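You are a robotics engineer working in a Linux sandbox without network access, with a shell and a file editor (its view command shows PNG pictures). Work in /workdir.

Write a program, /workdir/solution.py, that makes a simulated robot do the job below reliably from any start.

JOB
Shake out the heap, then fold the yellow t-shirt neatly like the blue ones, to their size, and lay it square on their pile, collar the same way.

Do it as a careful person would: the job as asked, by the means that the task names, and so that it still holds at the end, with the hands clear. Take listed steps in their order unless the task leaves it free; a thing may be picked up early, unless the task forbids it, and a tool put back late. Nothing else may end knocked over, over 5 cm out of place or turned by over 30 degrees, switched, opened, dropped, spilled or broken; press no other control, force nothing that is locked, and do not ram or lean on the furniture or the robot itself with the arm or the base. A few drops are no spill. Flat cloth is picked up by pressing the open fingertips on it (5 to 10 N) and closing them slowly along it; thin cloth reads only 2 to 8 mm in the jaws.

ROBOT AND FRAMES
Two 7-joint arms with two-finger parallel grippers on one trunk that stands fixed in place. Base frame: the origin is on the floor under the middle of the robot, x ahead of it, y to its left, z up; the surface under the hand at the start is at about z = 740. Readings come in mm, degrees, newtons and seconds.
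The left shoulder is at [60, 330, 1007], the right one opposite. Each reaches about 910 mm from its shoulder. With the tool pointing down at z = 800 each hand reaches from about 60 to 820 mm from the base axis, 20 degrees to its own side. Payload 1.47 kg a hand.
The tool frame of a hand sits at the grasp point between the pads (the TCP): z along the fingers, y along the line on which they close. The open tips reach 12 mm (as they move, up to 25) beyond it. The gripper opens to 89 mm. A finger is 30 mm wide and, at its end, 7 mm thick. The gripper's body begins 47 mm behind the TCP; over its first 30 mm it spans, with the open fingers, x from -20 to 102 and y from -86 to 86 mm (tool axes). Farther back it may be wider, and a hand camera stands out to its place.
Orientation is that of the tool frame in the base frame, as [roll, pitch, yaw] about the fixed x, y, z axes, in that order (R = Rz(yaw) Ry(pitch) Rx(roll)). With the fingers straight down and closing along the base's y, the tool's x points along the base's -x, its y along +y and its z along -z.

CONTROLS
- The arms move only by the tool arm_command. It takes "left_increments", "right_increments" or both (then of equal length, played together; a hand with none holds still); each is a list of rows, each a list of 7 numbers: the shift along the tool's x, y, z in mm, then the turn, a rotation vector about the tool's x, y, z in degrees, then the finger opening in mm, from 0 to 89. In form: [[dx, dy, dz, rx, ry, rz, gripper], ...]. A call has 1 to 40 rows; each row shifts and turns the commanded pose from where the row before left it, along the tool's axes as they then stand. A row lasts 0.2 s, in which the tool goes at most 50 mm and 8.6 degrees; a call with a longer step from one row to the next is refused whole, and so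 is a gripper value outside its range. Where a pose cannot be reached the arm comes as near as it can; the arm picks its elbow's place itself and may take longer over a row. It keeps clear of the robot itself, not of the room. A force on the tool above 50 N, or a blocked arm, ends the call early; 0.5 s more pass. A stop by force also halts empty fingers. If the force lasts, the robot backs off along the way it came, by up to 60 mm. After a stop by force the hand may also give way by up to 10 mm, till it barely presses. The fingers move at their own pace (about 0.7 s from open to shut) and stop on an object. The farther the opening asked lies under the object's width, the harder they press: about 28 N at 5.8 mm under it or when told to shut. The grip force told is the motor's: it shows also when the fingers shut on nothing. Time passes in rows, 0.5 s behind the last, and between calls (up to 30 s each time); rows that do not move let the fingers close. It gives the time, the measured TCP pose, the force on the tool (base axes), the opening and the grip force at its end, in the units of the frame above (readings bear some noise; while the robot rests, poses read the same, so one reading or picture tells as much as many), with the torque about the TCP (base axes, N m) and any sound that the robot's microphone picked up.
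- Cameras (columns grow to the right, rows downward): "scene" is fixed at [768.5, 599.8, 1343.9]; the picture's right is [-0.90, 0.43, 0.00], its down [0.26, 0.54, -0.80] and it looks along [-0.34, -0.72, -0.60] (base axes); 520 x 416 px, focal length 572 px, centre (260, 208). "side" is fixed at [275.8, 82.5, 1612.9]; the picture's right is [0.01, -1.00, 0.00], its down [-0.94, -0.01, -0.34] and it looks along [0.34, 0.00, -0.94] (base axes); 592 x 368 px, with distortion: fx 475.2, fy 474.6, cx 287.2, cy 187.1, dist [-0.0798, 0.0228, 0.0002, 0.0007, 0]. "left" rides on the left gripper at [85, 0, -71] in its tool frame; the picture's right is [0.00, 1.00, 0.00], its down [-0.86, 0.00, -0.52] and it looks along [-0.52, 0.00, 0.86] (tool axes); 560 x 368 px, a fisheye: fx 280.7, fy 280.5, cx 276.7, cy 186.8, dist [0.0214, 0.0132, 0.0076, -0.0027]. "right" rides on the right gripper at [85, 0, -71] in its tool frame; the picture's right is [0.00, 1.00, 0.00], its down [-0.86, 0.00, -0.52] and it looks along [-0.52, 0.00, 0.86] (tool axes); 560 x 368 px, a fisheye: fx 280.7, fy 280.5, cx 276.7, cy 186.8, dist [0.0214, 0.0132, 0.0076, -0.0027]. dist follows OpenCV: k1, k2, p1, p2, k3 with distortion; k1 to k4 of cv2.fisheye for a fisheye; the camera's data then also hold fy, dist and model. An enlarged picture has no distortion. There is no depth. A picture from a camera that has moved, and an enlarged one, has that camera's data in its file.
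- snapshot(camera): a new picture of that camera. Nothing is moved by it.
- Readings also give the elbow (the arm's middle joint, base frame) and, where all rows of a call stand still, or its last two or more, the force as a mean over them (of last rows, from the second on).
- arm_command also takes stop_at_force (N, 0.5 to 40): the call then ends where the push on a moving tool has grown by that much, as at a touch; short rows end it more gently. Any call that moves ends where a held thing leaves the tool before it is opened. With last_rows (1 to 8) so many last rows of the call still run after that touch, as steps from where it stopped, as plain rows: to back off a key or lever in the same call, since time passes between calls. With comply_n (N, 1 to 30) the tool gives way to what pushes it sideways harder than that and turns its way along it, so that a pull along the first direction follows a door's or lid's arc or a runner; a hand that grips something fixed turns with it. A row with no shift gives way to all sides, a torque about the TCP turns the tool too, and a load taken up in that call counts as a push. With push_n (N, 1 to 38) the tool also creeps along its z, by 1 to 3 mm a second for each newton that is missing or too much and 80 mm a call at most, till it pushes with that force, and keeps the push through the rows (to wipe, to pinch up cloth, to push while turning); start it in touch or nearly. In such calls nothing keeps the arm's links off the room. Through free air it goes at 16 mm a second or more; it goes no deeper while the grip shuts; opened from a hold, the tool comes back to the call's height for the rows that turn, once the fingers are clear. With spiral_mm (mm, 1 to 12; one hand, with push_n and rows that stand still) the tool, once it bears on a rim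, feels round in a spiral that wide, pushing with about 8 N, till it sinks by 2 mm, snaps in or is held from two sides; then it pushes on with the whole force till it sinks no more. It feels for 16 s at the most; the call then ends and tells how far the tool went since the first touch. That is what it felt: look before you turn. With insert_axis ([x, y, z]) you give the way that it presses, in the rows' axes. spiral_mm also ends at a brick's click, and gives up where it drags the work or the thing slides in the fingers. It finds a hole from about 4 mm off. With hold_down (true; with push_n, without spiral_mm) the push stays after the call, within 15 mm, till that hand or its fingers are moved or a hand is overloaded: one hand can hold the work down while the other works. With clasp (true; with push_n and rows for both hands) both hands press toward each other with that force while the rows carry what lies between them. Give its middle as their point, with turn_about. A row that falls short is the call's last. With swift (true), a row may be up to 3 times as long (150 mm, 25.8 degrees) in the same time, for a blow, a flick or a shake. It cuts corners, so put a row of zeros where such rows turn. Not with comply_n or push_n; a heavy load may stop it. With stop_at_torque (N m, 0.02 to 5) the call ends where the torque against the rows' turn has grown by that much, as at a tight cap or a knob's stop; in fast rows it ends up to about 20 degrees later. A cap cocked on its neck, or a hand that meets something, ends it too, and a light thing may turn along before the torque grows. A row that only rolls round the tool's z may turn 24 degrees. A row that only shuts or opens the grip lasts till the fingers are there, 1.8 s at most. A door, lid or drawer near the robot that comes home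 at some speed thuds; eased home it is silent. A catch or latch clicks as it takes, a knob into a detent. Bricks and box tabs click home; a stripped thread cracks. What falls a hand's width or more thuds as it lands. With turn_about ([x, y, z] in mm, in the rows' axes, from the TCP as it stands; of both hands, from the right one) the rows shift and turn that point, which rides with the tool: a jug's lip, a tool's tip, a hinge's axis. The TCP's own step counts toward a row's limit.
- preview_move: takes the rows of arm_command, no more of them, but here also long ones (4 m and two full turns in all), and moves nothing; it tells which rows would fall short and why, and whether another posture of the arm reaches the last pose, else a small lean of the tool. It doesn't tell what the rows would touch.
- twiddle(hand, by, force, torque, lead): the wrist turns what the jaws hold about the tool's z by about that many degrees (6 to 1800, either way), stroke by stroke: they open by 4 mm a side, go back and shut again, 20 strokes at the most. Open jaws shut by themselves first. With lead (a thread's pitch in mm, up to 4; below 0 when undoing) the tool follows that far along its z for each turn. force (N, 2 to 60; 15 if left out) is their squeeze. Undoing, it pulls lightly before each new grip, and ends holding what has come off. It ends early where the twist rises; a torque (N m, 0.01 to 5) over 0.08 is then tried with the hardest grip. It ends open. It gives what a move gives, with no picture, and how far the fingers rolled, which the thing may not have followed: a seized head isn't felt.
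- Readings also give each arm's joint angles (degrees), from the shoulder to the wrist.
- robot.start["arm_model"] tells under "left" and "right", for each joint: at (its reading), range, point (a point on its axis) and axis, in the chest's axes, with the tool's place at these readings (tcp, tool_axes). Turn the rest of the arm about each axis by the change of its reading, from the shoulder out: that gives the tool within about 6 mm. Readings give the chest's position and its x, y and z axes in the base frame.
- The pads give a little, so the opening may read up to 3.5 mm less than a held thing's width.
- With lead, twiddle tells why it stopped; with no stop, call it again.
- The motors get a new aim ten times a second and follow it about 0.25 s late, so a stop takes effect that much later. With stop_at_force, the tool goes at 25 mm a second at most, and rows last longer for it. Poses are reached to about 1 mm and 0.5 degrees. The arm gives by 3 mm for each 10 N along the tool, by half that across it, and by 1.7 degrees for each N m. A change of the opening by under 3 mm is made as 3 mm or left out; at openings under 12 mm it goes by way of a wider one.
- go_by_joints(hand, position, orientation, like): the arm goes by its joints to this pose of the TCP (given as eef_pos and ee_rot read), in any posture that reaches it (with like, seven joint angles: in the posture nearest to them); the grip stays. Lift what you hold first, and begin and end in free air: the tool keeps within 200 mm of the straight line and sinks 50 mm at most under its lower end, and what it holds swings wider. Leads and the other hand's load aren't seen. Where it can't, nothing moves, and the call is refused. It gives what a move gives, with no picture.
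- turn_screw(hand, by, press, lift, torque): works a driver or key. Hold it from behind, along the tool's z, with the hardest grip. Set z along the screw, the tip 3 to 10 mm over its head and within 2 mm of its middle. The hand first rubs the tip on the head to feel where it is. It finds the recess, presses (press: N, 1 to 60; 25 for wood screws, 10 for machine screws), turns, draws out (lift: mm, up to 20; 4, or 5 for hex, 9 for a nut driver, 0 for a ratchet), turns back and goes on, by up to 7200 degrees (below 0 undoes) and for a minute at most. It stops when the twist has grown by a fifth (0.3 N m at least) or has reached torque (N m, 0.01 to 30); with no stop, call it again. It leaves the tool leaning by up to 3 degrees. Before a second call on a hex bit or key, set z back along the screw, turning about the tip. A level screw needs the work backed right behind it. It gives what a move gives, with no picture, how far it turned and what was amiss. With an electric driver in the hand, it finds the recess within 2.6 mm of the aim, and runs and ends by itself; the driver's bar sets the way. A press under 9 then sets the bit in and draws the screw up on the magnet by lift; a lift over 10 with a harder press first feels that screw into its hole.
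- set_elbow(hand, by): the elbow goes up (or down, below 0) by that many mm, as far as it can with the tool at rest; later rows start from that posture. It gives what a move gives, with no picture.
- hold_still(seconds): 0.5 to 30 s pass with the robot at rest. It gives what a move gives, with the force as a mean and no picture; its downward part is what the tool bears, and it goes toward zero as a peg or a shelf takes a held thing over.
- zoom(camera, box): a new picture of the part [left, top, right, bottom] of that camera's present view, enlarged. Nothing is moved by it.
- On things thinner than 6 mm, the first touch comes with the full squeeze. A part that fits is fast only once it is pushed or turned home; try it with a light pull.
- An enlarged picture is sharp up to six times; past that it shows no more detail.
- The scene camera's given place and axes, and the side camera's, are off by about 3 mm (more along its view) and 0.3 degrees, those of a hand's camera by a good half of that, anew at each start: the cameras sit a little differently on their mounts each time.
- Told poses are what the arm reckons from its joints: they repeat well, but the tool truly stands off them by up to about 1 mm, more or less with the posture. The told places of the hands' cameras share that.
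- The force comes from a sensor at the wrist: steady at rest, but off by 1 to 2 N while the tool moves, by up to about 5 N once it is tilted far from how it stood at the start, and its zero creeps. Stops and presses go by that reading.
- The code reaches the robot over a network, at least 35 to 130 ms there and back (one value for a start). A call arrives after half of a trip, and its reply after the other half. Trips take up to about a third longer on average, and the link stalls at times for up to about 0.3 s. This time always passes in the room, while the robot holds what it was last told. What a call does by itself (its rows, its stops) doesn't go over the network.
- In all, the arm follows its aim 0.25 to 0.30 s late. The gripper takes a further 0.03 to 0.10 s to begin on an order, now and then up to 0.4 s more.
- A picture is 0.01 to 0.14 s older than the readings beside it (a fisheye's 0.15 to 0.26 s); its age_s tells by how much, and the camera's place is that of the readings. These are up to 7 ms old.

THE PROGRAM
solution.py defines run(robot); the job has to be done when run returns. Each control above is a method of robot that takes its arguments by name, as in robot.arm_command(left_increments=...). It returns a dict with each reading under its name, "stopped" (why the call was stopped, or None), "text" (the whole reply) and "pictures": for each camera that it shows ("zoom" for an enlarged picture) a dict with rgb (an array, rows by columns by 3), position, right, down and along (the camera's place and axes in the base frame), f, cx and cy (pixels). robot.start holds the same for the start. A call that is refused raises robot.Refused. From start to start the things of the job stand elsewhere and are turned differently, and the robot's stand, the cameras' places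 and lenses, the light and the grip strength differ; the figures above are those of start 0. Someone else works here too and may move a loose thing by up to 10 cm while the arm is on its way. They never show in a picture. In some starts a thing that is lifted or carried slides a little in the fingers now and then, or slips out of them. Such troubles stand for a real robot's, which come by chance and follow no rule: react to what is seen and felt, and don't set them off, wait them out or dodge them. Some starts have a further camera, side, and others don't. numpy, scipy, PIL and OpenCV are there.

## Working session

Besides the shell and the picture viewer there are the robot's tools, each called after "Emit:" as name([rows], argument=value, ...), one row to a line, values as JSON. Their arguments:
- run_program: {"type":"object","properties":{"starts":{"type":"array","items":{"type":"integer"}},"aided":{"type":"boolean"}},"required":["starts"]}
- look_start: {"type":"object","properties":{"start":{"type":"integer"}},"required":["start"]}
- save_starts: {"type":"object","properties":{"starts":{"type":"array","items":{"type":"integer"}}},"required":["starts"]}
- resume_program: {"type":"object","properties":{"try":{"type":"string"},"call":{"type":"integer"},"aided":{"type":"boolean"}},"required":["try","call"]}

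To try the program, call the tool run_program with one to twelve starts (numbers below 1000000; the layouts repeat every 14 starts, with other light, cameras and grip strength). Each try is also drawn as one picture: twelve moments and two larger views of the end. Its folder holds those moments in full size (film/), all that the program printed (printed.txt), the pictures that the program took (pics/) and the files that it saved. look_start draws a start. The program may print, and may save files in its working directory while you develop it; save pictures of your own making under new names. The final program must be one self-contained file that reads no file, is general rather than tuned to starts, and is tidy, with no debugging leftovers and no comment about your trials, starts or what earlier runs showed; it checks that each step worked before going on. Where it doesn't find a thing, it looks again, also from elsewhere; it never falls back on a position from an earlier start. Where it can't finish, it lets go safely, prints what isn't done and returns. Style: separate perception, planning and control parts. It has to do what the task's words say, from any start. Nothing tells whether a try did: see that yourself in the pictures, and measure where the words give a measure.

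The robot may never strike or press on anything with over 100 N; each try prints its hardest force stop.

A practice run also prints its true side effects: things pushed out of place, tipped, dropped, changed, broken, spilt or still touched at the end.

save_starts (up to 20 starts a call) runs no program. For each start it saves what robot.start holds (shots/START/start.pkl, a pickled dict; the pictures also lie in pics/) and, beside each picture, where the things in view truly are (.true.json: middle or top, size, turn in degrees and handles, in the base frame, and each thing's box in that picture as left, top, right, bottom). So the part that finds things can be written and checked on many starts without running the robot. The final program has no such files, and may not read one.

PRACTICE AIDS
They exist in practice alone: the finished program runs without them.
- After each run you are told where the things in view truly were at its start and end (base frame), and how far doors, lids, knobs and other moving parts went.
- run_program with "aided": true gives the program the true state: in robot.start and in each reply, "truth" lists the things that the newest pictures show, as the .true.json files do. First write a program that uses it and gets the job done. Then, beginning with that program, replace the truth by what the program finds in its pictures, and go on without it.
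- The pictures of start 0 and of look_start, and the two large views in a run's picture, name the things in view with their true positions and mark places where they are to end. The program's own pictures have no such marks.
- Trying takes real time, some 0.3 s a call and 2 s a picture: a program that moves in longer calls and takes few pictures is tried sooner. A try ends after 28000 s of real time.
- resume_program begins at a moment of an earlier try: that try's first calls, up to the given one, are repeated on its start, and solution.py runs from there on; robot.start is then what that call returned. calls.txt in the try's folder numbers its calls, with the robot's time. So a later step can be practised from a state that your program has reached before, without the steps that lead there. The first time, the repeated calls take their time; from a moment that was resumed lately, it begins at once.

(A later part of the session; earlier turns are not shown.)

```bash
cd /workdir; cat src/c_plan.py
```

```text
# ---------------------------------------------------------------------------------------------
# Planning: the arms' geometry
# ---------------------------------------------------------------------------------------------

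# yaw: where the tool's x (the camera's side) points; lean: the fingers' tilt from straight down, as a level vector
Pose = namedtuple("Pose", "position yaw lean grip")
UPPER_ARM, FOREARM, WRIST_OFFSET, HAND_LENGTH = 297.0, 352.0, 76.0, 246.0
REACH = 628.0  # from the shoulder to the wrist, with the elbow still a little bent
HAND_BALLS = np.array([[0, 0, 0, 28], [0, 32, -60, 40], [0, -32, -60, 40], [85, 0, -71, 32], [45, 0, -105, 38],
                       [0, 0, -120, 52], [0, 0, -185, 52], [0, 0, -250, 58]], float)


def fingers(lean):
    angle = np.radians(np.hypot(*lean))
    return np.append(np.sin(angle) * unit(lean), -np.cos(angle))


def orientation(yaw, lean):
    c, s = toward(yaw)
    return cv2.Rodrigues(np.radians([lean[1], -lean[0], 0.0]))[0] @ np.array([[c, s, 0], [s, -c, 0], [0, 0, -1]])


def bearing(hand, position):
    return heading(np.asarray(position[:2]) - SHOULDER[hand][:2])


def easy_yaw(hand, position, yaw):
    """Among yaw and its repeats, the one nearest to the middle of the wrist's range."""
    middle = bearing(hand, position)
    return middle + wrap(yaw - middle)


def wrist(hand, pose):
    """The wrist's place, from the shoulder."""
    along = fingers(pose.lean)
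    flange = pose.position - HAND_LENGTH * along - SHOULDER[hand]
    return flange - WRIST_OFFSET * unit(flange - (flange @ along) * along)


def strain(hand, pose):
    """Zero for a comfortable pose; grows as the arm has to stretch or the wrist to twist."""
    twist = abs(pose.yaw - bearing(hand, pose.position))
    return 8 * max(0, np.linalg.norm(wrist(hand, pose)) - REACH) + max(0, twist - 115) + 6 * max(0, twist - 145)


def balls(hand, pose, forearm=None):
    """Balls (x, y, z, radius) that cover the hand and the forearm; if that isn't given, the elbow points up."""
    centres = pose.position + HAND_BALLS[:, :3] @ orientation(pose.yaw, pose.lean).T
    if forearm is None:
        joint = wrist(hand, pose)
        line, length = unit(joint), min(np.linalg.norm(joint), UPPER_ARM + FOREARM)
        along = (UPPER_ARM ** 2 - FOREARM ** 2 + length ** 2) / (2 * length)
        elbow = along * line + np.sqrt(max(UPPER_ARM ** 2 - along ** 2, 0)) * unit([0, 0, 1] - line[2] * line)
        forearm = SHOULDER[hand] + [joint, elbow]
    return np.column_stack([np.vstack([centres, np.linspace(*forearm, 5)]), np.r_[HAND_BALLS[:, 3], 62, 64, 66, 68, 70]])


def clearance(one, other):
    """The least gap between two arms' balls, over the moments (last axis but two) of a move."""
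    one, other = one[..., :, None, :], other[..., None, :, :]
    return (np.linalg.norm(one[..., :3] - other[..., :3], axis=-1) - one[..., 3] - other[..., 3]).min(axis=(-1, -2, -3))


def between(a, b, step=48.0, turn=8.3):
    """How many steps it takes from one pose to another."""
    swing = 1.12 * np.hypot(b.yaw - a.yaw, np.linalg.norm(b.lean - a.lean))
    return int(np.ceil(max(1, np.linalg.norm(b.position - a.position) / step, swing / turn)))


def steps(a, b, count):
    return [Pose(*(p + share * (q - p) for p, q in zip(a, b)))._replace(grip=b.grip)
            for share in np.arange(1, count + 1) / count]


class Chain:
    """An arm's joints. Along a path they turn as little as they can, so the posture can be foreseen."""

    def __init__(self, start, hand):
        model, chest = start["arm_model"][hand], np.array(start["chest axes"], float)
        self.hand, self.at = hand, np.array(model["at"], float)
        self.points = start["chest position"] + np.array(model["point"]) @ chest
        self.axes = np.array([unit(axis) for axis in np.array(model["axis"]) @ chest])
        self.tcp = start["chest position"] + np.array(model["tcp"]) @ chest
        self.tool = (np.array(model["tool_axes"]) @ chest).T
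        self.limits = np.array(model["range"], float).T
        self.limits[0, [3, 5]] = 26, 4  # neither a straight elbow nor a straight wrist

    def forward(self, angles):
        turn, shift, points, axes = np.eye(3), np.zeros(3), [], []
        for point, axis, angle in zip(self.points, self.axes, np.radians(angles - self.at)):
            points.append(turn @ point + shift)
            axes.append(turn @ axis)
            turn = turn @ cv2.Rodrigues(axis * angle)[0]
            shift = points[-1] - turn @ point
        return turn @ self.tcp + shift, turn @ self.tool, np.array(points), np.array(axes)

    def follow(self, angles, pose):
        """The joint angles at a pose near the present one, and the joints' places."""
        for _ in range(3):
            tcp, tool, points, axes = self.forward(angles)
            error = np.r_[pose.position - tcp, 200 * cv2.Rodrigues(orientation(pose.yaw, pose.lean) @ tool.T)[0].ravel()]
            jacobian = np.vstack([np.cross(axes, tcp - points).T, 200 * axes.T])
            angles = angles + np.degrees(jacobian.T @ np.linalg.solve(jacobian @ jacobian.T + 400 * np.eye(6), error))
        return angles, points

    def foresee(self, angles, pose, goals):
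        """(the least room in degrees that the joints keep, the balls at each goal) along a route."""
        room, shapes = np.inf, []
        for goal in goals:
            for pose in steps(pose, goal, between(pose, goal, 70.0, 20.0)):
                angles, points = self.follow(angles, pose)
                room = min(room, np.min(angles - self.limits[0]), np.min(self.limits[1] - angles))
            shapes.append(balls(self.hand, goal, points[[5, 3]]))
        return room, np.array(shapes)


def easy_posture(hand, pose):
    """Joint angles with the elbow up, from which the arm can reach out in any direction."""
    return [30.0, 5.0, -15.0, 90.0, 0.0, 80.0, float(SIDE[hand] * (pose.yaw - bearing(hand, pose.position)))]


def reaching(hand, tip, yaw, lean=(0.0, 0.0), grip=0.0):
    """The pose with the fingertips there, leaning as much farther from the shoulder as reaching takes."""
    outward, tried = toward(bearing(hand, tip)), []
    for extra in range(0, 75, 3):
        tilt = lean + extra * outward
        tried.append(Pose(tip - TIP * fingers(tilt), yaw, tilt, grip))
        if np.linalg.norm(wrist(hand, tried[-1])) <= REACH:
            return tried[-1]
    return min(tried, key=lambda pose: np.linalg.norm(wrist(hand, pose)))


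def looking(hand, camera, yaw):
    """The pose in which the hand's camera, at that place, has a clear view of what lies under it."""
    lean = 17 * toward(yaw)
    axes = orientation(yaw, lean)
    return reaching(hand, camera + axes @ ([0, 0, TIP] - HAND_BALLS[3, :3]), yaw, lean, OPEN)


def parked(hand):
    return reaching(hand, np.array([330.0, 480 * SIDE[hand], 1100]), -40.0 * SIDE[hand], grip=OPEN)


# ---------------------------------------------------------------------------------------------
# Planning: pinches and the ways that the hands go with them
# ---------------------------------------------------------------------------------------------

# The fingers meet at `point`. With sweep 1 the finger that `closing` points to stays put, and the other comes to it.
# A slant (degrees) raises that finger, for thick cloth.
Grasp = namedtuple("Grasp", "point closing opening sweep thickness cost slant", defaults=[0.0])
# hover, touch, shut: the poses of the pinch; route: the poses that follow it
Plan = namedtuple("Plan", "cost grasp hover touch shut route")


def tip_grasp(tip, inward):
    return Grasp(tip + 22 * inward, across(inward), 64.0, 0.0, 6.0, 0.0)


def edge_grasps(edge, inward, depth=26.0, thickness=3.0, askew=(0, 15, -15, 30, -30, 50, -50)):
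    return [Grasp(edge + depth * inward, toward(heading(inward) + angle), depth + 12, 1.0, thickness,
                  0.5 * abs(angle) + 0.03 * angle ** 2)
            for angle in askew]


def corner_grasps(tip, inward, best, depth=32.0, thickness=3.0):
    """Pinches of a corner from every side; the nearer they close along `best`, the better."""
    grasps = []
    for angle in (-90, -67, -45, -22, 0, 22, 45, 67):
        closing = toward(heading(inward) + angle)
        cost = 0.25 * abs(wrap(heading(closing) - heading(best), 180))
        opening, sweep = (1.9 * depth, 0.0) if abs(angle) > 80 else (0.85 * depth + 12, 1.0)
        grasps.append(Grasp(tip + depth * inward, closing, opening, sweep, thickness, cost))
    return grasps


def closing_shift(grasp):
    """How the hand moves while its fingers close, so that the lower fingertip stays on the table."""
    drop = max(0.0, grasp.opening / 2 * np.sin(np.radians(grasp.slant)) - grasp.thickness / 2)
    return np.append(grasp.sweep * grasp.opening / 2 * grasp.closing, -drop)


def pinch_plans(hand, grasps):
    """The ways for one hand to make one of these pinches."""
    for grasp in grasps:
        for side in (90, -90):
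            yaw = easy_yaw(hand, grasp.point, heading(grasp.closing) + side)
            for tilt in (0, 10, -10, 20, -20, 30, 40):
                lean = tilt * toward(yaw) + grasp.slant * grasp.closing
                corner = FINGER_WIDTH / 2 * np.sin(np.radians(tilt))
                tip = above(grasp.point + 0.6 * corner * toward(yaw), grasp.thickness + abs(corner))
                shut = Pose(tip - TIP * fingers(lean), yaw, lean, 0.0)
                start = tip - closing_shift(grasp)
                length = np.interp(grasp.opening, (0, 40, 50, 64, OPEN), (TIP, 23.6, 22, 19.5, 12))
                touch = Pose(start - (length + 2) * fingers(lean), yaw, lean, grasp.opening)
                hover = touch._replace(position=touch.position - 60 * fingers(lean))
                cost = grasp.cost + 0.4 * abs(tilt) + 0.015 * tilt ** 2 + max(strain(hand, pose) for pose in (hover, touch, shut))
                yield Plan(cost, grasp, hover, touch, shut, [])


def with_routes(hand, grasps, routes, keep=40):
    """Pinch plans, cheapest first, each completed by the (cost, poses) that routes(hand, plan) offers."""
    plans = sorted(pinch_plans(hand, grasps), key=lambda plan: plan.cost)[:keep]
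    plans = [plan._replace(cost=plan.cost + cost + max((strain(hand, pose) for pose in poses), default=0), route=poses)
             for plan in plans if plan.cost < plans[0].cost + 120 for cost, poses in routes(hand, plan)]
    return sorted(plans, key=lambda plan: plan.cost)


def stay(hand, plan):
    return [(0.0, [])]


def poses_of(plan):
    return [plan.hover, plan.touch, plan.shut, *plan.route]


def best_plans(options, foresee, margin=15.0):
    """(cost, {hand: plan}) for the cheapest plans that the joints can follow and that keep the arms apart."""
    costs = [np.array([plan.cost for plan in plans]) for plans in options.values()]
    shapes = [np.array([[balls(hand, pose) for pose in poses_of(plan)] for plan in plans], np.float32)
              for hand, plans in options.items()]
    crowding, checked = {}, set()
    while True:
        totals = costs[0] if len(costs) == 1 else costs[0][:, None] + costs[1]
        for row, extra in crowding.items():
            totals[row] += extra
        best = np.unravel_index(np.argmin(totals), totals.shape)
        if len(best) == 2 and best[0] not in crowding:
            crowding[best[0]] = 4 * np.maximum(0, margin - clearance(shapes[0][best[0]], shapes[1]))
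        elif len(checked) > 60 or checked >= set(enumerate(best)):
            return float(totals[best]), {hand: options[hand][k] for hand, k in zip(options, best)}
        else:
            for (which, k), hand in zip(enumerate(best), options):
                if (which, k) not in checked:
                    checked.add((which, k))
                    room, shapes[which][k] = foresee(hand, poses_of(options[hand][k]))
                    costs[which][k] += min(400, 10 * max(0, 14 - room))
                    crowding.pop(best[0], None)


def two_handed(one, other, routes, foresee):
    """The best plans for taking both sets of grasps, whichever hand takes which.

    routes(left's point, right's point) gives the function that offers the ways on from there.
    """
    results = []
    for left, right in ((one, other), (other, one)):
        if left[0].point[1] > right[0].point[1] - 130:
            ways = routes(left[0].point, right[0].point)
            options = {"left": with_routes("left", left, ways), "right": with_routes("right", right, ways)}
            results.append(best_plans(options, foresee))
    D.log("costs", [r[0] for r in results])  # dbg
    return min(results, key=lambda result: result[0])


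def letting_go(hand, pose, away):
    """Poses that open the fingers and draw them off the cloth in the direction `away`."""
    tip = pose.position + TIP * fingers(pose.lean)
    return [pose._replace(grip=RELEASE),
            reaching(hand, tip + np.append(30 * away, X["peel"]), pose.yaw, pose.lean, RELEASE),
            reaching(hand, tip + np.append(38 * away, 80), pose.yaw, pose.lean / 2, RELEASE)]


def tuck_routes(outward, height, beyond, thickness):
    """Routes that lift a fold line till the flap beyond it hangs free, and lay it back with the flap under."""
    stations = [(-0.35 * height, 0.45 * height, 0.0), (-0.92 * height, height, 0.0),
                (-85.0, 62.0 if X["tuck"] == "shallow" else 85.0, 0.6),
                (beyond / 2 - 35, thickness + (14 if X["tuck"] == "shallow" else 30), 0.9), (beyond, thickness + 6, 1.0)]

    def for_points(left, right):
        def routes(hand, plan):
            apart = SIDE[hand] * unit(left - right)
            sideways = plan.shut.lean - (plan.shut.lean @ outward) * outward
            for tilt, dodge in ((32, 0), (32, 18), (20, 0), (20, 18), (8, 0), (8, 18), (0, 0)):
                poses = [reaching(hand, above(plan.grasp.point + along * outward + (6 - 4 * share) * apart, rise), plan.shut.yaw,
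                                  sideways - share * (tilt * outward + dodge * apart)) for along, rise, share in stations]
                yield 0.7 * (32 + poses[-1].lean @ outward) + 0.3 * dodge, poses + letting_go(hand, poses[-1], outward)
        return routes
    return for_points


def holding(hand, lane, yaw, span, along, height, tilt=0.0):
    """One hand's pose when both hold the cloth stretched across the lane."""
    return reaching(hand, above(lane.world([SIDE[hand] * span / 2, along]), height), yaw, tilt * lane.up)


def fling(hang, end):
    """(along, height, tilt, rows) of a swing that throws hanging cloth out, lands it at its farthest and trails it back."""
    far = end + hang + 41
    return [(far - 275, hang + 60, 8, None), (far, hang + 70, 8, 4), (far - 5, hang + 70, 8, 1), (far - 45, hang - 90, 8, 2),
            (end + 215, 140, 12, 7), (end + 85, 50, 18, 5), (end, 14, min(24, 10 + 0.4 * end), 4)]


def draw_on(hang, end):
    """The same for lowering the cloth before the table's edge and drawing it onto the table."""
    return [(60, hang + 60, 0, None), (-55, hang + 60, 0, 5), (-55, hang - 70, 0, 4), (60, hang - 170, 0, 5),
            (end - 190, 120, 0, 5), (end - 80, 50, -8, 5), (end, 14, -16, 4)]


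def laying(hand, lane, yaw, span, stations):
    poses = [holding(hand, lane, yaw, span, *station[:3]) for station in stations]
    return poses + letting_go(hand, poses[-1], np.sign(stations[-1][0] - stations[-2][0]) * lane.up)


def spread_routes(lane, stations):
    """Routes that lift cloth by two points till it hangs free over the lane, then lay it down."""
    def for_points(left, right):
        span, turn = np.linalg.norm(left - right), wrap(heading(across(lane.up)) - heading(left - right))

        def routes(hand, plan):
            yaw = plan.shut.yaw + turn
            along, height = stations[0][:2]
            halfway = Frame(((left + right) / 2 + lane.world([0, along])) / 2, toward(heading(lane.up) - turn / 2))
            for share in (1.0, 0.5):
                leaning = [(*station[:2], share * station[2]) for station in stations]
                yield 0.3 * abs(turn) + 25 * (1 - share), [
                    reaching(hand, above(plan.grasp.point, 110), plan.shut.yaw, plan.shut.lean),
                    holding(hand, halfway, yaw - turn / 2, span, 0, height / 2 + 60), *laying(hand, lane, yaw, span, leaning)]
        return routes
    return for_points
```

```bash
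cd /workdir; cat src/d_control.py src/z_debug.py dev/v4.py
```

```text
# ---------------------------------------------------------------------------------------------
# Control
# ---------------------------------------------------------------------------------------------

class Setback(Exception):
    """A step did not come out as planned."""


class Arms:
    """Moves of both hands, given as poses in the base frame."""

    def __init__(self, robot):
        self.robot = robot
        self.reading = robot.start
        self.chains = {hand: Chain(D.model(robot.start), hand) for hand in HANDS}
        self.grip = {hand: OPEN for hand in HANDS}
        self.aim = {}  # the poses last asked for, which the readings lag behind
        self.grip = {h: 0.0 if robot.start[h + "_finger_gap"] < 15 else min(OPEN, robot.start[h + "_finger_gap"]) for h in HANDS}  # dbg

    def axes(self, hand):
        return Rotation.from_euler("xyz", self.reading[hand + "_ee_rot"], degrees=True).as_matrix()

    def position(self, hand):
        return np.array(self.reading[hand + "_eef_pos"], float)

    def tip(self, hand):
        return self.position(hand) + TIP * self.axes(hand)[:, 2]

    def force(self, hand):
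        return np.array(self.reading[hand + "_wrist_force"], float)

    def gap(self, hand):
        return self.reading[hand + "_finger_gap"]

    def pose(self, hand):
        if hand in self.aim:
            return self.aim[hand]
        axes, position = self.axes(hand), self.position(hand)
        lean = unit(axes[:2, 2]) * np.degrees(np.arccos(np.clip(-axes[2, 2], -1, 1)))
        yaw = heading((orientation(0, lean) * [1, -1, -1]).T @ axes[:, 0])
        by_wrist = bearing(hand, position) + SIDE[hand] * self.reading[hand + "_joint angles"][6]
        return Pose(position, by_wrist + wrap(yaw - by_wrist), lean, self.grip[hand])

    def foresee(self, hand, goals):
        return self.chains[hand].foresee(np.array(self.reading[hand + "_joint angles"], float), self.pose(hand), goals)

    def path(self, legs, step=48.0, turn=8.3):
        """Both hands' poses, row by row, through the legs; a leg reads {hand: pose}, and may give its "rows"."""
        rows = {hand: [self.pose(hand)] for hand in HANDS}
        for leg in legs:
            ends = {hand: (rows[hand][-1], leg.get(hand, rows[hand][-1])) for hand in HANDS}
            count = max(leg.get("rows") or 1, *(between(*end, step, turn) for end in ends.values()))
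            for hand, end in ends.items():
                rows[hand] += steps(*end, count)
        return rows

    def move(self, legs, step=48.0, turn=8.3, **options):
        """Goes through the legs; raises Setback if a hand is stopped or falls short."""
        rows = {hand: poses for hand, poses in self.path(legs, step, turn).items() if any(hand in leg for leg in legs)}
        increments = {}
        for hand, poses in rows.items():
            axes = [orientation(pose.yaw, pose.lean) for pose in poses]
            increments[hand] = [[*map(float, axes[i].T @ (poses[i + 1].position - poses[i].position)),
                                 *map(float, Rotation.from_matrix(axes[i].T @ axes[i + 1]).as_rotvec(degrees=True)),
                                 float(poses[i + 1].grip)] for i in range(len(poses) - 1)]
        for first in range(0, len(next(iter(increments.values()))), 40):
            part = {hand: increments[hand][first:first + 40] for hand in increments}
            self.reading = self.robot.arm_command(**{hand + "_increments": part[hand] for hand in part}, **options)
            self.grip.update({hand: part[hand][-1][6] for hand in part})
            if self.reading["stopped"]:
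                break
        self.aim = {}
        D.moved(self, rows, options)  # dbg
        miss = max(np.linalg.norm(poses[-1].position - self.position(hand)) for hand, poses in rows.items())
        if self.reading["stopped"] or miss > 22:
            raise Setback(self.reading["stopped"] or "a hand fell short")
        if "push_n" not in options and "out of reach" not in self.reading["text"]:
            self.aim = {hand: poses[-1] for hand, poses in rows.items()}

    def follow(self, routes, rows=(), **options):
        """Moves along {hand: poses}, the hands in step; `rows` gives the least number of rows to each pose."""
        legs = [dict(zip(routes, poses)) for poses in zip(*routes.values())]
        for leg, count in zip(legs, rows):
            leg["rows"] = count
        self.move(legs, **options)

    def travel(self, goals, settle=False):
        """A quick move through free air: both hands at once, or in turn where they would meet."""
        ways = [[goals]]
        for hand in goals:
            rest = {other: pose for other, pose in goals.items() if other != hand}
            ways += [[{hand: goals[hand]}, rest], [{hand: parked(hand)}, rest, {hand: goals[hand]}]]

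        def rank(legs):
            rows = self.path(legs, 110.0, 20.0)
            gap = clearance(*(np.array([balls(hand, pose) for pose in rows[hand][1:]]) for hand in HANDS))
            return len(rows["left"]) + max(0, 25 - gap)
        self.move([leg for leg in min(ways, key=rank) if leg] + [{}] * settle, 110.0, 20.0, swift=True)

    def withdraw(self, goals):
        """Takes empty hands up to these poses, and brings the arms back to an easy posture."""
        waiting = sorted(goals, key=lambda hand: -self.position(hand)[0])
        for hand in waiting * 2:
            goal = goals[hand]
            if hand in waiting:
                turn = Rotation.from_matrix(orientation(goal.yaw, goal.lean)).as_euler("xyz", degrees=True)
                try:
                    self.reading = self.robot.go_by_joints(hand=hand, position=goal.position.tolist(),
                                                           orientation=turn.tolist(), like=easy_posture(hand, goal))
                    self.aim = {}
                    D.moved(self, {hand: [goal]}, {"joints": 1})  # dbg
                    waiting.remove(hand)
                except self.robot.Refused as why:
                    D.log("REFUSED", hand, str(why)[:300])  # dbg
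                    continue
        self.travel(goals, settle=True)

    def descend(self, plans):
        """From the plans' hovering poses to their touching poses, the last part slowly."""
        self.follow({hand: [plan.touch._replace(position=plan.touch.position + rise * unit(plan.hover.position - plan.touch.position))
                            for rise in (22, 8, 0)] for hand, plan in plans.items()})

    def pinch(self, plans):
        """Presses the open fingertips on the cloth and closes them along it."""
        self.travel({hand: plan.hover for hand, plan in plans.items()})
        self.descend(plans)
        routes = {}
        for hand, plan in plans.items():
            pose, grasp = self.pose(hand), plan.grasp
            shares = np.linspace(0, 1, 8)
            routes[hand] = [pose._replace(position=pose.position + share * closing_shift(grasp), grip=(1 - share) * grasp.opening)
                            for share in shares]
        self.follow(routes, push_n=7)
        self.check_hold(plans)

    def check_hold(self, hands):
        for hand in hands:
            if self.gap(hand) < 0.8:
                raise Setback(f"the {hand} hand holds no cloth")

    def gripper_parts(self, hand):
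        """Corner points of boxes round the fingers and the palm, which hide part of the hand's picture."""
        half = self.gap(hand) / 2
        boxes = [((-18, 18), (s * (half - 3), s * (half + 16)), (-40, 27 - half / 3.6)) for s in (1, -1)]
        boxes += [((-20, 20), (s * (half - 12), s * 95), (-70, -22)) for s in (1, -1)]
        boxes += [((-25, 25), (-70, 70), (-75, -48))]
        return [self.position(hand) + np.array(np.meshgrid(*box)).reshape(3, -1).T @ self.axes(hand).T for box in boxes]

    def view(self, hand):
        return View(self.robot.snapshot(camera=hand)["pictures"][hand], self.gripper_parts(hand))

    def close_up(self, hand, view, points):
        """An enlarged picture of the part of the hand's present view that holds these points."""
        pixels = view.project(points)
        limit = np.array(view.rgb.shape[1::-1])
        box = [*np.clip(pixels.min(axis=0), 0, limit - 20), *np.clip(pixels.max(axis=0), 20, limit)]
        picture = self.robot.zoom(camera=hand, box=[int(v) for v in box])["pictures"]["zoom"]
        return View(picture, self.gripper_parts(hand))

import time, json, pickle
class D:
    T0 = time.time(); n = 0; arms = None; calls = 0
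    @classmethod
    def log(c, *a):
        t = c.arms.reading["t"] if c.arms else 0
        def f(x):
            if isinstance(x, (np.ndarray, list, tuple)):
                return "[" + ",".join(f(v) for v in x) + "]"
            if isinstance(x, dict):
                return "{" + " ".join(f"{k}:{f(v)}" for k, v in x.items()) + "}"
            if isinstance(x, (float, np.floating)):
                return f"{x:.0f}" if abs(x) >= 20 else f"{x:.2f}".rstrip("0").rstrip(".")
            return str(x)
        with open("log.txt", "a") as o:
            o.write(f"{t:6.1f} {time.time() - c.T0:5.0f}s " + " ".join(f(x) for x in a) + "\n")
    @classmethod
    def truth(c):
        th = c.arms.reading.get("truth") or []
        th = th["things"] if isinstance(th, dict) else th
        for t in th:
            if "yellow" in t["name"]:
                return t
    seen_blue = None
    @classmethod
    def blues(c):
        th = c.arms.reading.get("truth") or []
        th = th["things"] if isinstance(th, dict) else th
        b = [[*t["centre"][:2], t["yaw"] + 90] for t in th if "blue" in t["name"]]
        if b and b != c.seen_blue:
            c.seen_blue = b
            return ["BLUE", b]
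        return []
    @classmethod
    def moved(c, arms, rows, options):
        c.arms = arms
        out = []; bad = False
        for h in rows:
            p = arms.pose(h)
            err = np.linalg.norm(rows[h][-1].position - p.position)
            bad |= err > 12
            out += [h[0].upper(), p.position, "y", round(p.yaw), "l", np.round(p.lean).astype(int), "g", arms.gap(h), "F", arms.force(h)] + (["ERR", err] if err > 5 else [])
        t = c.truth()
        c.log("  mv", len(next(iter(rows.values()))) - 1, "".join(k[0] for k in options), *out, arms.reading["stopped"] or "", *(["|", t["own_corners"], t["neck"], t["lies_open"], t["top_z"]] if t else []), *c.blues())
        with open("joints.txt", "a") as o:
            o.write(json.dumps([arms.reading["t"]] + [arms.reading[h + k] for h in HANDS for k in ("_eef_pos", "_ee_rot", "_elbow", "_joint angles")]) + "\n")
        std = ("left_", "right_", "chest", "t:", "left joints", "right joints", "truth", "stops so far")
        extra = [l for l in arms.reading.get("text", "").split("\n") if l.strip() and not l.startswith(std)]
        if extra or bad:
            c.log("  tx", " | ".join(extra)[:500], *([arms.reading[h + k] for h in HANDS for k in ("_joint angles", "_elbow")] if bad else []))
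    @classmethod
    def chart(c, chart, name, marks=(), lines=(), mask=None):
        im = np.clip(chart.rgb, 0, 255).astype(np.uint8)[:, :, ::-1].copy()
        px = lambda p: tuple(int(round(v)) for v in ((np.asarray(p[:2]) - chart.corner) / chart.step)[::-1])
        if mask is not None:
            cv2.drawContours(im, cv2.findContours(mask.astype(np.uint8), cv2.RETR_EXTERNAL, cv2.CHAIN_APPROX_NONE)[0], -1, (255, 0, 255), 1)
        for l in lines:
            cv2.polylines(im, [np.array([px(p) for p in l])], False, (255, 255, 0), 1)
        for m in marks:
            cv2.circle(im, px(m), 4, (0, 0, 255), 1)
        im = im[::-1, ::-1].copy()
        c.n += 1
        cv2.putText(im, f"{c.n} {name} t={c.arms.reading['t'] if c.arms else 0}", (5, 16), 0, 0.55, (255, 255, 255), 1)
        cv2.imwrite(f"d{c.n:02d}_{name}.jpg", im)

    @classmethod
    def plans(c, name, cost, plans):
        for h, p in plans.items():
            c.log("PLAN", name, cost, h, "at", p.grasp.point, "closing", round(heading(p.grasp.closing)), "sweep", p.grasp.sweep, "open", p.grasp.opening, "yaw", round(p.shut.yaw), "lean", np.round(p.shut.lean).astype(int), "cost", p.cost, "end lean", np.round(p.route[-3].lean).astype(int) if len(p.route) > 2 else "")
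    STARTS = [[577.6, 334.5], [418.1, 198.2], [393.4, 244.0], [446.4, 289.3], [429.8, 170.6], [436.9, 153.1], [443.9, 131.2], [416.5, 202.5], [425.0, 254.9], [436.4, 308.0], [441.8, 137.6], [478.4, 268.0], [447.5, 291.9], [428.4, 175.8]]
    @classmethod
    def layout(c, robot):
        return int(np.argmin(np.linalg.norm(np.array(c.STARTS) - robot.start["left_eef_pos"][:2], axis=1)))
    @classmethod
    def variant(c, robot):
        n = c.layout(robot)
        v = VARIANT(n)
        c.log("layout", n, v)
        return v
    MODEL = {"arm_model": {"left": {"at": [112.67, -52.47, -84.51, 100.71, -52.23, 87.76, -145.37], "range": [[-175.0, 175.0], [-116.0, 118.0], [-175.0, 175.0], [-3.0, 181.0], [-175.0, 175.0], [-95.0, 178.0], [-175.0, 175.0]], "point": [[60.0, 330.0, 0.0], [60.0, 330.0, 0.0], [149.6, 544.4, 178.5], [196.6, 521.4, 182.5], [514.9, 377.0, 216.7], [514.9, 377.0, 216.7], [577.6, 334.1, 119.8]], "axis": [[0.0, 0.0, -1.0], [0.9227, -0.3854, 0.0], [-0.3056, -0.7317, -0.6092], [0.3221, 0.5227, -0.7894], [-0.8236, 0.5659, 0.0386], [0.5663, 0.8242, 0.0009], [-0.0009, -0.0005, 1.0]], "slides": [False, False, False, False, False, False, False], "tcp": [577.7, 334.1, -30.0], "tool_axes": [[-1.0, -0.0024, -0.0009], [-0.0024, 1.0, 0.0005], [0.0009, 0.0005, -1.0]]}, "right": {"at": [18.54, -0.33, 5.09, 116.4, 0.01, 63.84, -156.4], "range": [[-175.0, 175.0], [-116.0, 118.0], [-175.0, 175.0], [-3.0, 181.0], [-175.0, 175.0], [-95.0, 178.0], [-175.0, 175.0]], "point": [[60.0, -330.0, 0.0], [60.0, -330.0, 0.0], [58.4, -330.5, 293.0], [106.5, -309.5, 293.3], [419.6, -172.6, 212.4], [419.6, -172.6, 212.4], [489.3, -142.1, 115.5]], "axis": [[0.0, 0.0, 1.0], [-0.3179, 0.9481, 0.0], [-0.0055, -0.0018, 1.0], [-0.4008, 0.9162, -0.0005], [0.823, 0.3598, -0.4396], [-0.4008, 0.9162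, -0.0004], [0.0015, 0.0002, -1.0]], "slides": [False, False, False, False, False, False, False], "tcp": [489.6, -142.1, -34.3], "tool_axes": [[-1.0, -0.0005, -0.0015], [-0.0005, 1.0, 0.0002], [0.0015, 0.0002, -1.0]]}}, "chest position": [-0.0, 0.1, 1007.1], "chest axes": [[1.0, 0.0004, 0.0], [-0.0004, 1.0, 0.0], [0.0, 0.0, 1.0]]}
    @classmethod
    def model(c, start):
        return start if "arm_model" in start else c.MODEL


def VARIANT(n):
    return dict(shoulders=(1, -1)[n // 2 % 2], depth=(26.0, 20.0)[n // 3 % 2], tuck=("shallow", "steep")[n % 2], beyond=(8.0, 40.0)[n // 4 % 2],
                ridge=(40.0, 40.0, 54.0)[n % 3], direct=n % 4 == 2, over=(0.0, 15.0)[n // 6 % 2], peel=(14.0, 26.0)[(n + 1) // 2 % 2])
```

```bash
cd /workdir; cat dev/j4.py
```

```text
FOLD_U, FOLD_V = 96.0, 185.0
FULL = list(PATTERN.values())
FOLDED = [(FOLD_U - 2, 0), (FOLD_U - 2, 399), PATTERN["neck"], PATTERN["nape"]]
X = {}


def outline_of(left, right):
    return np.vstack([np.array(left, float), np.array(right, float)[::-1] * [-1, 1]])


def survey(arms, lane, name):
    arms.withdraw({hand: looking(hand, np.array([565, lane.origin[1] + 133 * SIDE[hand], 1290]), -70.0 * SIDE[hand])
                   for hand in HANDS})
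    views = [arms.view(hand) for hand in HANDS]
    chart = Chart(views)
    mask = chart.shirt()
    if name != "heap":
        arms.close_up("left", views[0], [above(p, 0) for p in chart.outline(mask)])
    return chart, mask


def free_tips(chart, mask):
    inside = ndimage.binary_erosion(chart.seen, iterations=6)
    return [tip for tip in tips(chart, mask) if chart.sample(inside, [tip[0]])[0] > 0.5]


def pinch_tip(arms, hand, tip):
    lifted = lambda hand, plan: [(0.3 * abs(plan.shut.yaw + 70 * SIDE[hand]), [reaching(hand, above(plan.grasp.point, 150), plan.shut.yaw)])]
    plan = best_plans({hand: with_routes(hand, [tip_grasp(*tip[:2])], lifted)}, arms.foresee)[1][hand]
    arms.pinch({hand: plan._replace(hover=plan.hover._replace(position=plan.hover.position + [0, 0, 50]))})


def drag_tail(arms, hand, lane):
    s, tip, yaw = SIDE[hand], arms.tip(hand), arms.pose(hand).yaw
    top = above(lane.world([-s * 260, 115]), 485)
    arms.move([{hand: pose} for pose in (
        reaching(hand, tip + [0, 0, 150], yaw),
        reaching(hand, above((tip + top)[:2] / 2, 455), -70.0 * s),
        reaching(hand, top, -70.0 * s),
        reaching(hand, above(lane.world([s * 270, 120]), 85), -70.0 * s))])
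    arms.check_hold([hand])


def take_tail(arms, hand, lane):
    s = SIDE[hand]
    holder = arms.position(OTHER[hand])
    arms.withdraw({hand: looking(hand, above(lane.world([s * 130, 125]), 490), -80.0 * s)})
    chart = Chart([arms.view(hand)])
    mask = chart.shirt()
    found = free_tips(chart, mask)
    tip = max(found, key=lambda t: np.linalg.norm(t[0] - holder[:2]) - 150 * t[2])
    D.chart(chart, "tail", [t[0] for t in found], [[tip[0], tip[0] + 40 * tip[1]]], mask)
    pinch_tip(arms, hand, tip)


def shake(arms, lane):
    swings = [{hand: reaching(hand, arms.tip(hand) + np.append(along * lane.up, rise), arms.pose(hand).yaw, arms.pose(hand).lean) for hand in HANDS}
              for along, rise in ((22, -10), (-55, 25), (60, -25), (-55, 25), (22, -10), (0, 0))]
    arms.move(swings + [{"rows": 2}], 148.0, 25.0, swift=True)
    arms.check_hold(HANDS)


def stretch(arms, lane, yaws, span, station, step, most, force):
    """Draws the hands apart till the cloth between them is just taut; returns their span."""
    def pull(span):
        arms.move([{hand: holding(hand, lane, yaws[hand], span, *station[:3]) for hand in HANDS}])
        arms.check_hold(HANDS)
        return (arms.force("right") - arms.force("left"))[:2] @ across(lane.up) / 2
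    slack, gain = pull(span), 0.0
    while span < most and gain < force:
        span += step if gain < force / 3 else step / 2
        gain = pull(span) - slack
    D.log("stretched", span, gain, slack)
    return span - max(0, gain - force) * 9


def lay(arms, routes, stations):
    arms.follow({hand: routes[hand][:1] for hand in HANDS})
    rows = [station[3] for station in stations[1:]]
    arms.follow({hand: routes[hand][1:-3] for hand in HANDS}, rows, step=148.0, turn=25.0, swift=True)
    arms.check_hold(HANDS)
    arms.follow({hand: routes[hand][-3:] for hand in HANDS})


def shake_out(arms, lane, chart, mask):
    centre = chart.xy[mask].mean(axis=0)
    found = free_tips(chart, mask)
    tip = max(found, key=lambda t: np.linalg.norm(t[0] - centre) - 250 * t[2])
    D.chart(chart, "heap", [t[0] for t in found], [[tip[0], tip[0] + 40 * tip[1]]], mask)
    hand = "left" if tip[0][1] > centre[1] else "right"
    arms.travel({OTHER[hand]: parked(OTHER[hand])})
    pinch_tip(arms, hand, tip)
    drag_tail(arms, hand, lane)
    take_tail(arms, OTHER[hand], lane)
    arms.move([{hand: arms.pose(hand)._replace(grip=OPEN)}])
    arms.travel({hand: parked(hand)})
    hand = OTHER[hand]
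    drag_tail(arms, hand, lane)
    take_tail(arms, OTHER[hand], lane)
    line = arms.tip("left") - arms.tip("right")
    span = np.linalg.norm(line) - 30
    yaws = {h: arms.pose(h).yaw + wrap(heading(across(lane.up)) - heading(line)) for h in HANDS}
    stations = fling(325, 70)
    arms.move([{h: reaching(h, arms.tip(h) + [0, 0, 140], arms.pose(h).yaw) for h in HANDS}])
    span = stretch(arms, lane, yaws, span, stations[0], 50, 640, 1.5)
    routes = {hand: laying(hand, lane, yaws[hand], span, stations) for hand in HANDS}
    arms.follow({hand: routes[hand][:1] for hand in HANDS})
    shake(arms, lane)
    lay(arms, routes, stations)


def corner(match, uv, outward, radius=60.0):
    direction = match.frame.direction(outward)
    near = match.edge[np.linalg.norm(match.edge - match.frame.world(uv), axis=1) < radius]
    return near[np.argmax(near @ direction)], -direction


def spread(arms, lane, match, end, flip):
    """Returns the direction in which the collar should now point."""
    frame = match.frame
    if end == "shoulders":
        u, depth, inward = 120.0, 30.0, -frame.up
        v = np.interp(u, (50, 157), (418, 370))
        hang, way = v - depth, X["shoulders"]
        edges = [match.edge_at((s * u, v)) for s in (1, -1)]
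        stations = draw_on(hang, hang + 25) if way > 0 else fling(hang, 15)
    else:
        depth, inward = X["depth"], frame.up
        hang, way = LENGTH - depth, 1 if flip == (frame.up @ lane.up > 0) else -1
        edges = [match.nearest(corner(match, (s * 160, 0), (s, -1), 70)[0] + 25 * frame.direction((-s, 0))) for s in (1, -1)]
        stations = draw_on(hang, hang) if way > 0 else fling(hang, depth + 10)
    cost, plans = two_handed(*[edge_grasps(edge, inward, depth) for edge in edges], spread_routes(lane, stations), arms.foresee)
    D.plans(f"spread {end} {way}", cost, plans)
    arms.pinch(plans)
    arms.follow({h: plans[h].route[:3] for h in HANDS})
    yaws = {hand: plans[hand].route[2].yaw for hand in HANDS}
    span = np.linalg.norm(plans["left"].grasp.point - plans["right"].grasp.point)
    wider = stretch(arms, lane, yaws, span - 5, stations[0], 22, span + 45, 0.9 if end == "hem" else 0.6) - span
    routes = {hand: [pose._replace(position=pose.position + np.append(SIDE[hand] * wider / 2 * across(lane.up), 0))
                     for pose in plans[hand].route[2:]] for hand in HANDS}
    lay(arms, routes, stations)
    return lane.up * way * (1 if end == "shoulders" else -1)


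def ridge_grasps(point, outward, thickness):
    opening = X["ridge"]
    return [Grasp(point - opening / 2 * outward, toward(heading(-outward) + angle), opening, 1.0, thickness, 0.1 * angle ** 2)
            for angle in (0, 12, -12, 24, -24)]


def tuck(arms, points, outward, height, beyond, thickness, name):
    grasps = [ridge_grasps(point, outward, thickness / 2) for point in points]
    cost, plans = two_handed(*grasps, tuck_routes(outward, height, beyond, thickness), arms.foresee)
    D.plans(name, cost, plans)
    arms.pinch(plans)
    arms.follow({h: plans[h].route[:2] for h in HANDS}, step=32.0)
    arms.robot.snapshot(camera="scene")
    arms.check_hold(HANDS)
    arms.follow({h: plans[h].route[2:5] for h in HANDS}, step=28.0)
    arms.follow({h: plans[h].route[5:] for h in HANDS}, step=28.0)


def fold_side(arms, match, s, beyond, u=FOLD_U):
    frame = match.frame
    hem = frame.local(match.nearest(frame.world((s * u, 0))))[1]
    points = [frame.world((s * u, v)) for v in (hem + 22, 374)]
    tuck(arms, points, frame.direction((s, 0)), 150.0, beyond, 8.0, "side")


def fold_half(arms, strip):
    tuck(arms, [strip.world((s * 64, FOLD_V)) for s in (1, -1)], -strip.up, 205.0, 8.0, 16.0, "half")


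def box_of(chart, mask, up):
    """(frame at the middle, width, length) of the least box round a patch, with its axis near `up`."""
    outline = chart.outline(mask)
    angle = cv2.minAreaRect(outline.astype(np.float32))[2]
    frame = Frame(np.zeros(2), toward(heading(up) + wrap(angle - heading(up), 90)))
    low, high = np.percentile(frame.local(outline), (3, 97), axis=0)
    return Frame(frame.world((low + high) / 2), frame.up), *(high - low)


def look_at_pile(arms, place):
    arms.withdraw({"left": looking("left", above(place, 400), 0.0)})
    view = arms.view("left")
    arms.close_up("left", view, [above(place + 190 * toward(a), 50) for a in range(0, 360, 45)])
    return Chart([view], z=TABLE_Z + 48)


def stack(arms, edge, up, pile, folded):
    depth = 32.0 if folded else X["ridge"] / 2
    grasps = edge_grasps(edge, up, depth, 9.0, (0,)) if folded else ridge_grasps(edge, -up, 8.0)[:1]
    hang, trail = LENGTH - FOLD_V - depth, pile.up
    goal = pile.world((0, depth - 114.5 - 5))
    turn = wrap(heading(trail) - heading(up))

    def routes(hand, plan):
        p, yaw = plan.grasp.point, plan.shut.yaw
        for extra, tilt in [(e, t) for e in (-360, 0, 360) for t in (36, 24, 12, 0)]:
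            end = yaw + turn + extra
            poses = [reaching(hand, above(p + (0.25 if folded else 0.1) * hang * up, 0.5 * hang), yaw),
                     reaching(hand, above(p + (0.6 if folded else 0.2) * hang * up, hang + 95), yaw),
                     reaching(hand, above(goal + (hang + 25) * trail, hang + 95), end),
                     reaching(hand, above(goal + (hang + 15) * trail, hang + 45), end),
                     reaching(hand, above(goal + (hang / 2 + 30) * trail, hang / 2 + 55), end, 0.4 * tilt * trail),
                     reaching(hand, above(goal + 50 * trail, 92), end, 0.8 * tilt * trail),
                     reaching(hand, above(goal - X["over"] * trail, 68), end, tilt * trail),
                     reaching(hand, above(goal, 66), end, tilt * trail)]
            yield 0.1 * abs(turn + extra) + 36 - tilt, poses + letting_go(hand, poses[-1], -trail)
    cost, plans = best_plans({"left": with_routes("left", grasps, routes)}, arms.foresee)
    plan = plans["left"]
    D.plans("stack", cost, plans)
    arms.travel({"right": parked("right")})
    arms.pinch({"left": plan})
    arms.follow({"left": plan.route[:2]}, step=35.0)
    arms.robot.snapshot(camera="scene")
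    arms.follow({"left": plan.route[2:8]}, step=35.0)
    arms.follow({"left": plan.route[8:]}, step=28.0)


def drawn(chart, mask, match, name):
    D.chart(chart, name, [], [match.frame.world(np.vstack([match.pattern, match.pattern[:1]]))], mask)


def lay_flat(arms, lane, chart, mask):
    last, about = "heap", None
    while arms.reading["t"] < 225:
        try:
            match = Match(chart, mask, about=about)
            front = (mask & (chart.warm > 0.95)).sum() * 4 > 600
            shoulders = [match.agreement((s * 110, 391), 40) for s in (1, -1)]
            hem = min(match.agreement((s * 160, 0), 60) for s in (1, -1))
            rough_hem = min(match.agreement((s * 160, 0), 60, 35) for s in (1, -1))
            sides = min(match.agreement((s * 160, 170), 60) for s in (1, -1))
            collar = match.agreement((0, 410), 75)
            merit = match.merit(match.frame)
            D.log("STATE", last, "merit", merit, "shoulders", shoulders, "hem", hem, rough_hem, "sides", sides, "collar", collar, "front", front, "up", heading(match.frame.up), match.frame.origin, "area", match.area)
            if last != "heap":
                drawn(chart, mask, match, "laid")
            if last == "hem" and front and min(collar, *shoulders) > 0.8 and rough_hem > 0.4:
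                return match
            if last == "shoulders" and match.area > 95000 or last != "heap" and match.area > 55000 and hem >= 0.5 and merit > 0.2:
                last = "hem"
            elif last != "heap" and merit > 0.3 and (np.mean(shoulders) >= 0.5 or last == "hem"):
                last = "shoulders"
            else:
                last, about = "shake", None
                shake_out(arms, lane, chart, mask)
            if last != "shake":
                about = spread(arms, lane, match, last, not front)
        except Setback as trouble:
            D.log("SETBACK", trouble)
            last, about = "setback", None
            let_go(arms)
        chart, mask = survey(arms, lane, "laid")


def let_go(arms):
    try:
        arms.move([{h: arms.pose(h)._replace(grip=60.0) for h in HANDS}])
        arms.move([{h: arms.pose(h)._replace(position=arms.position(h) + [0, 0, max(0, 900 - arms.position(h)[2])]) for h in HANDS}])
    except Setback:
        pass


def run(robot):
    arms = Arms(robot)
    D.arms = arms
    X.update(D.variant(robot))
    lane = Frame(np.array([345.0, 100.0]), np.array([1.0, 0.0]))
    chart, mask = survey(arms, lane, "heap")
    lane = lane._replace(origin=np.array([345.0, 70.0 if chart.xy[mask].mean(axis=0)[1] > 100 else -25.0]))
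    top = look_at_pile(arms, chart.xy[chart.blue()].mean(axis=0))
    pile = box_of(top, top.blue(), lane.up)
    D.log("pile", pile[0].origin, heading(pile[0].up), pile[1:])
    pile = pile[0]
    match = lay_flat(arms, lane, chart, mask)
    if match is None:
        return
    first = min((1, -1), key=lambda s: abs(match.frame.world((s * FOLD_U, 200))[1]))
    fold_side(arms, match, first, X["beyond"])
    chart, mask = survey(arms, lane, "one")
    guess = match.frame._replace(origin=match.frame.world((first * X["beyond"], 0)))
    match = Match(chart, mask, outline_of(*(FOLDED, FULL)[::first]), guess)
    drawn(chart, mask, match, "one")
    D.log("ONE", match.merit(match.frame), match.agreement(), sides_of(match))
    fold_side(arms, match, -first, 4.0)
    chart, mask = survey(arms, lane, "strip")
    match = Match(chart, mask, outline_of(FOLDED, FOLDED), match.frame)
    drawn(chart, mask, match, "strip")
    D.log("STRIP", match.merit(match.frame), match.agreement(), sides_of(match))
    if X["direct"]:
        stack(arms, match.frame.world((0, FOLD_V)), match.frame.up, pile, False)
    else:
        fold_half(arms, match.frame)
        chart, mask = survey(arms, lane, "packet")
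        packet, width, length = box_of(chart, mask, match.frame.up)
        D.chart(chart, "packet", [], [packet.world(np.array([[1, 1], [1, -1], [-1, -1], [-1, 1], [1, 1]]) * [width / 2, length / 2])], mask)
        D.log("PACKET", packet.origin, heading(packet.up), width, length)
        stack(arms, packet.world((0, -length / 2)), packet.up, pile, True)
    look_at_pile(arms, pile.origin)
    arms.robot.snapshot(camera="scene")


def sides_of(match):
    local = match.frame.local(match.edge)
    return [[f(local[abs(local[:, 1] - v) < 8, 0], initial=0) for v in (30, 110, 190, 270, 330, 375)] for f in (np.max, np.min)]
```

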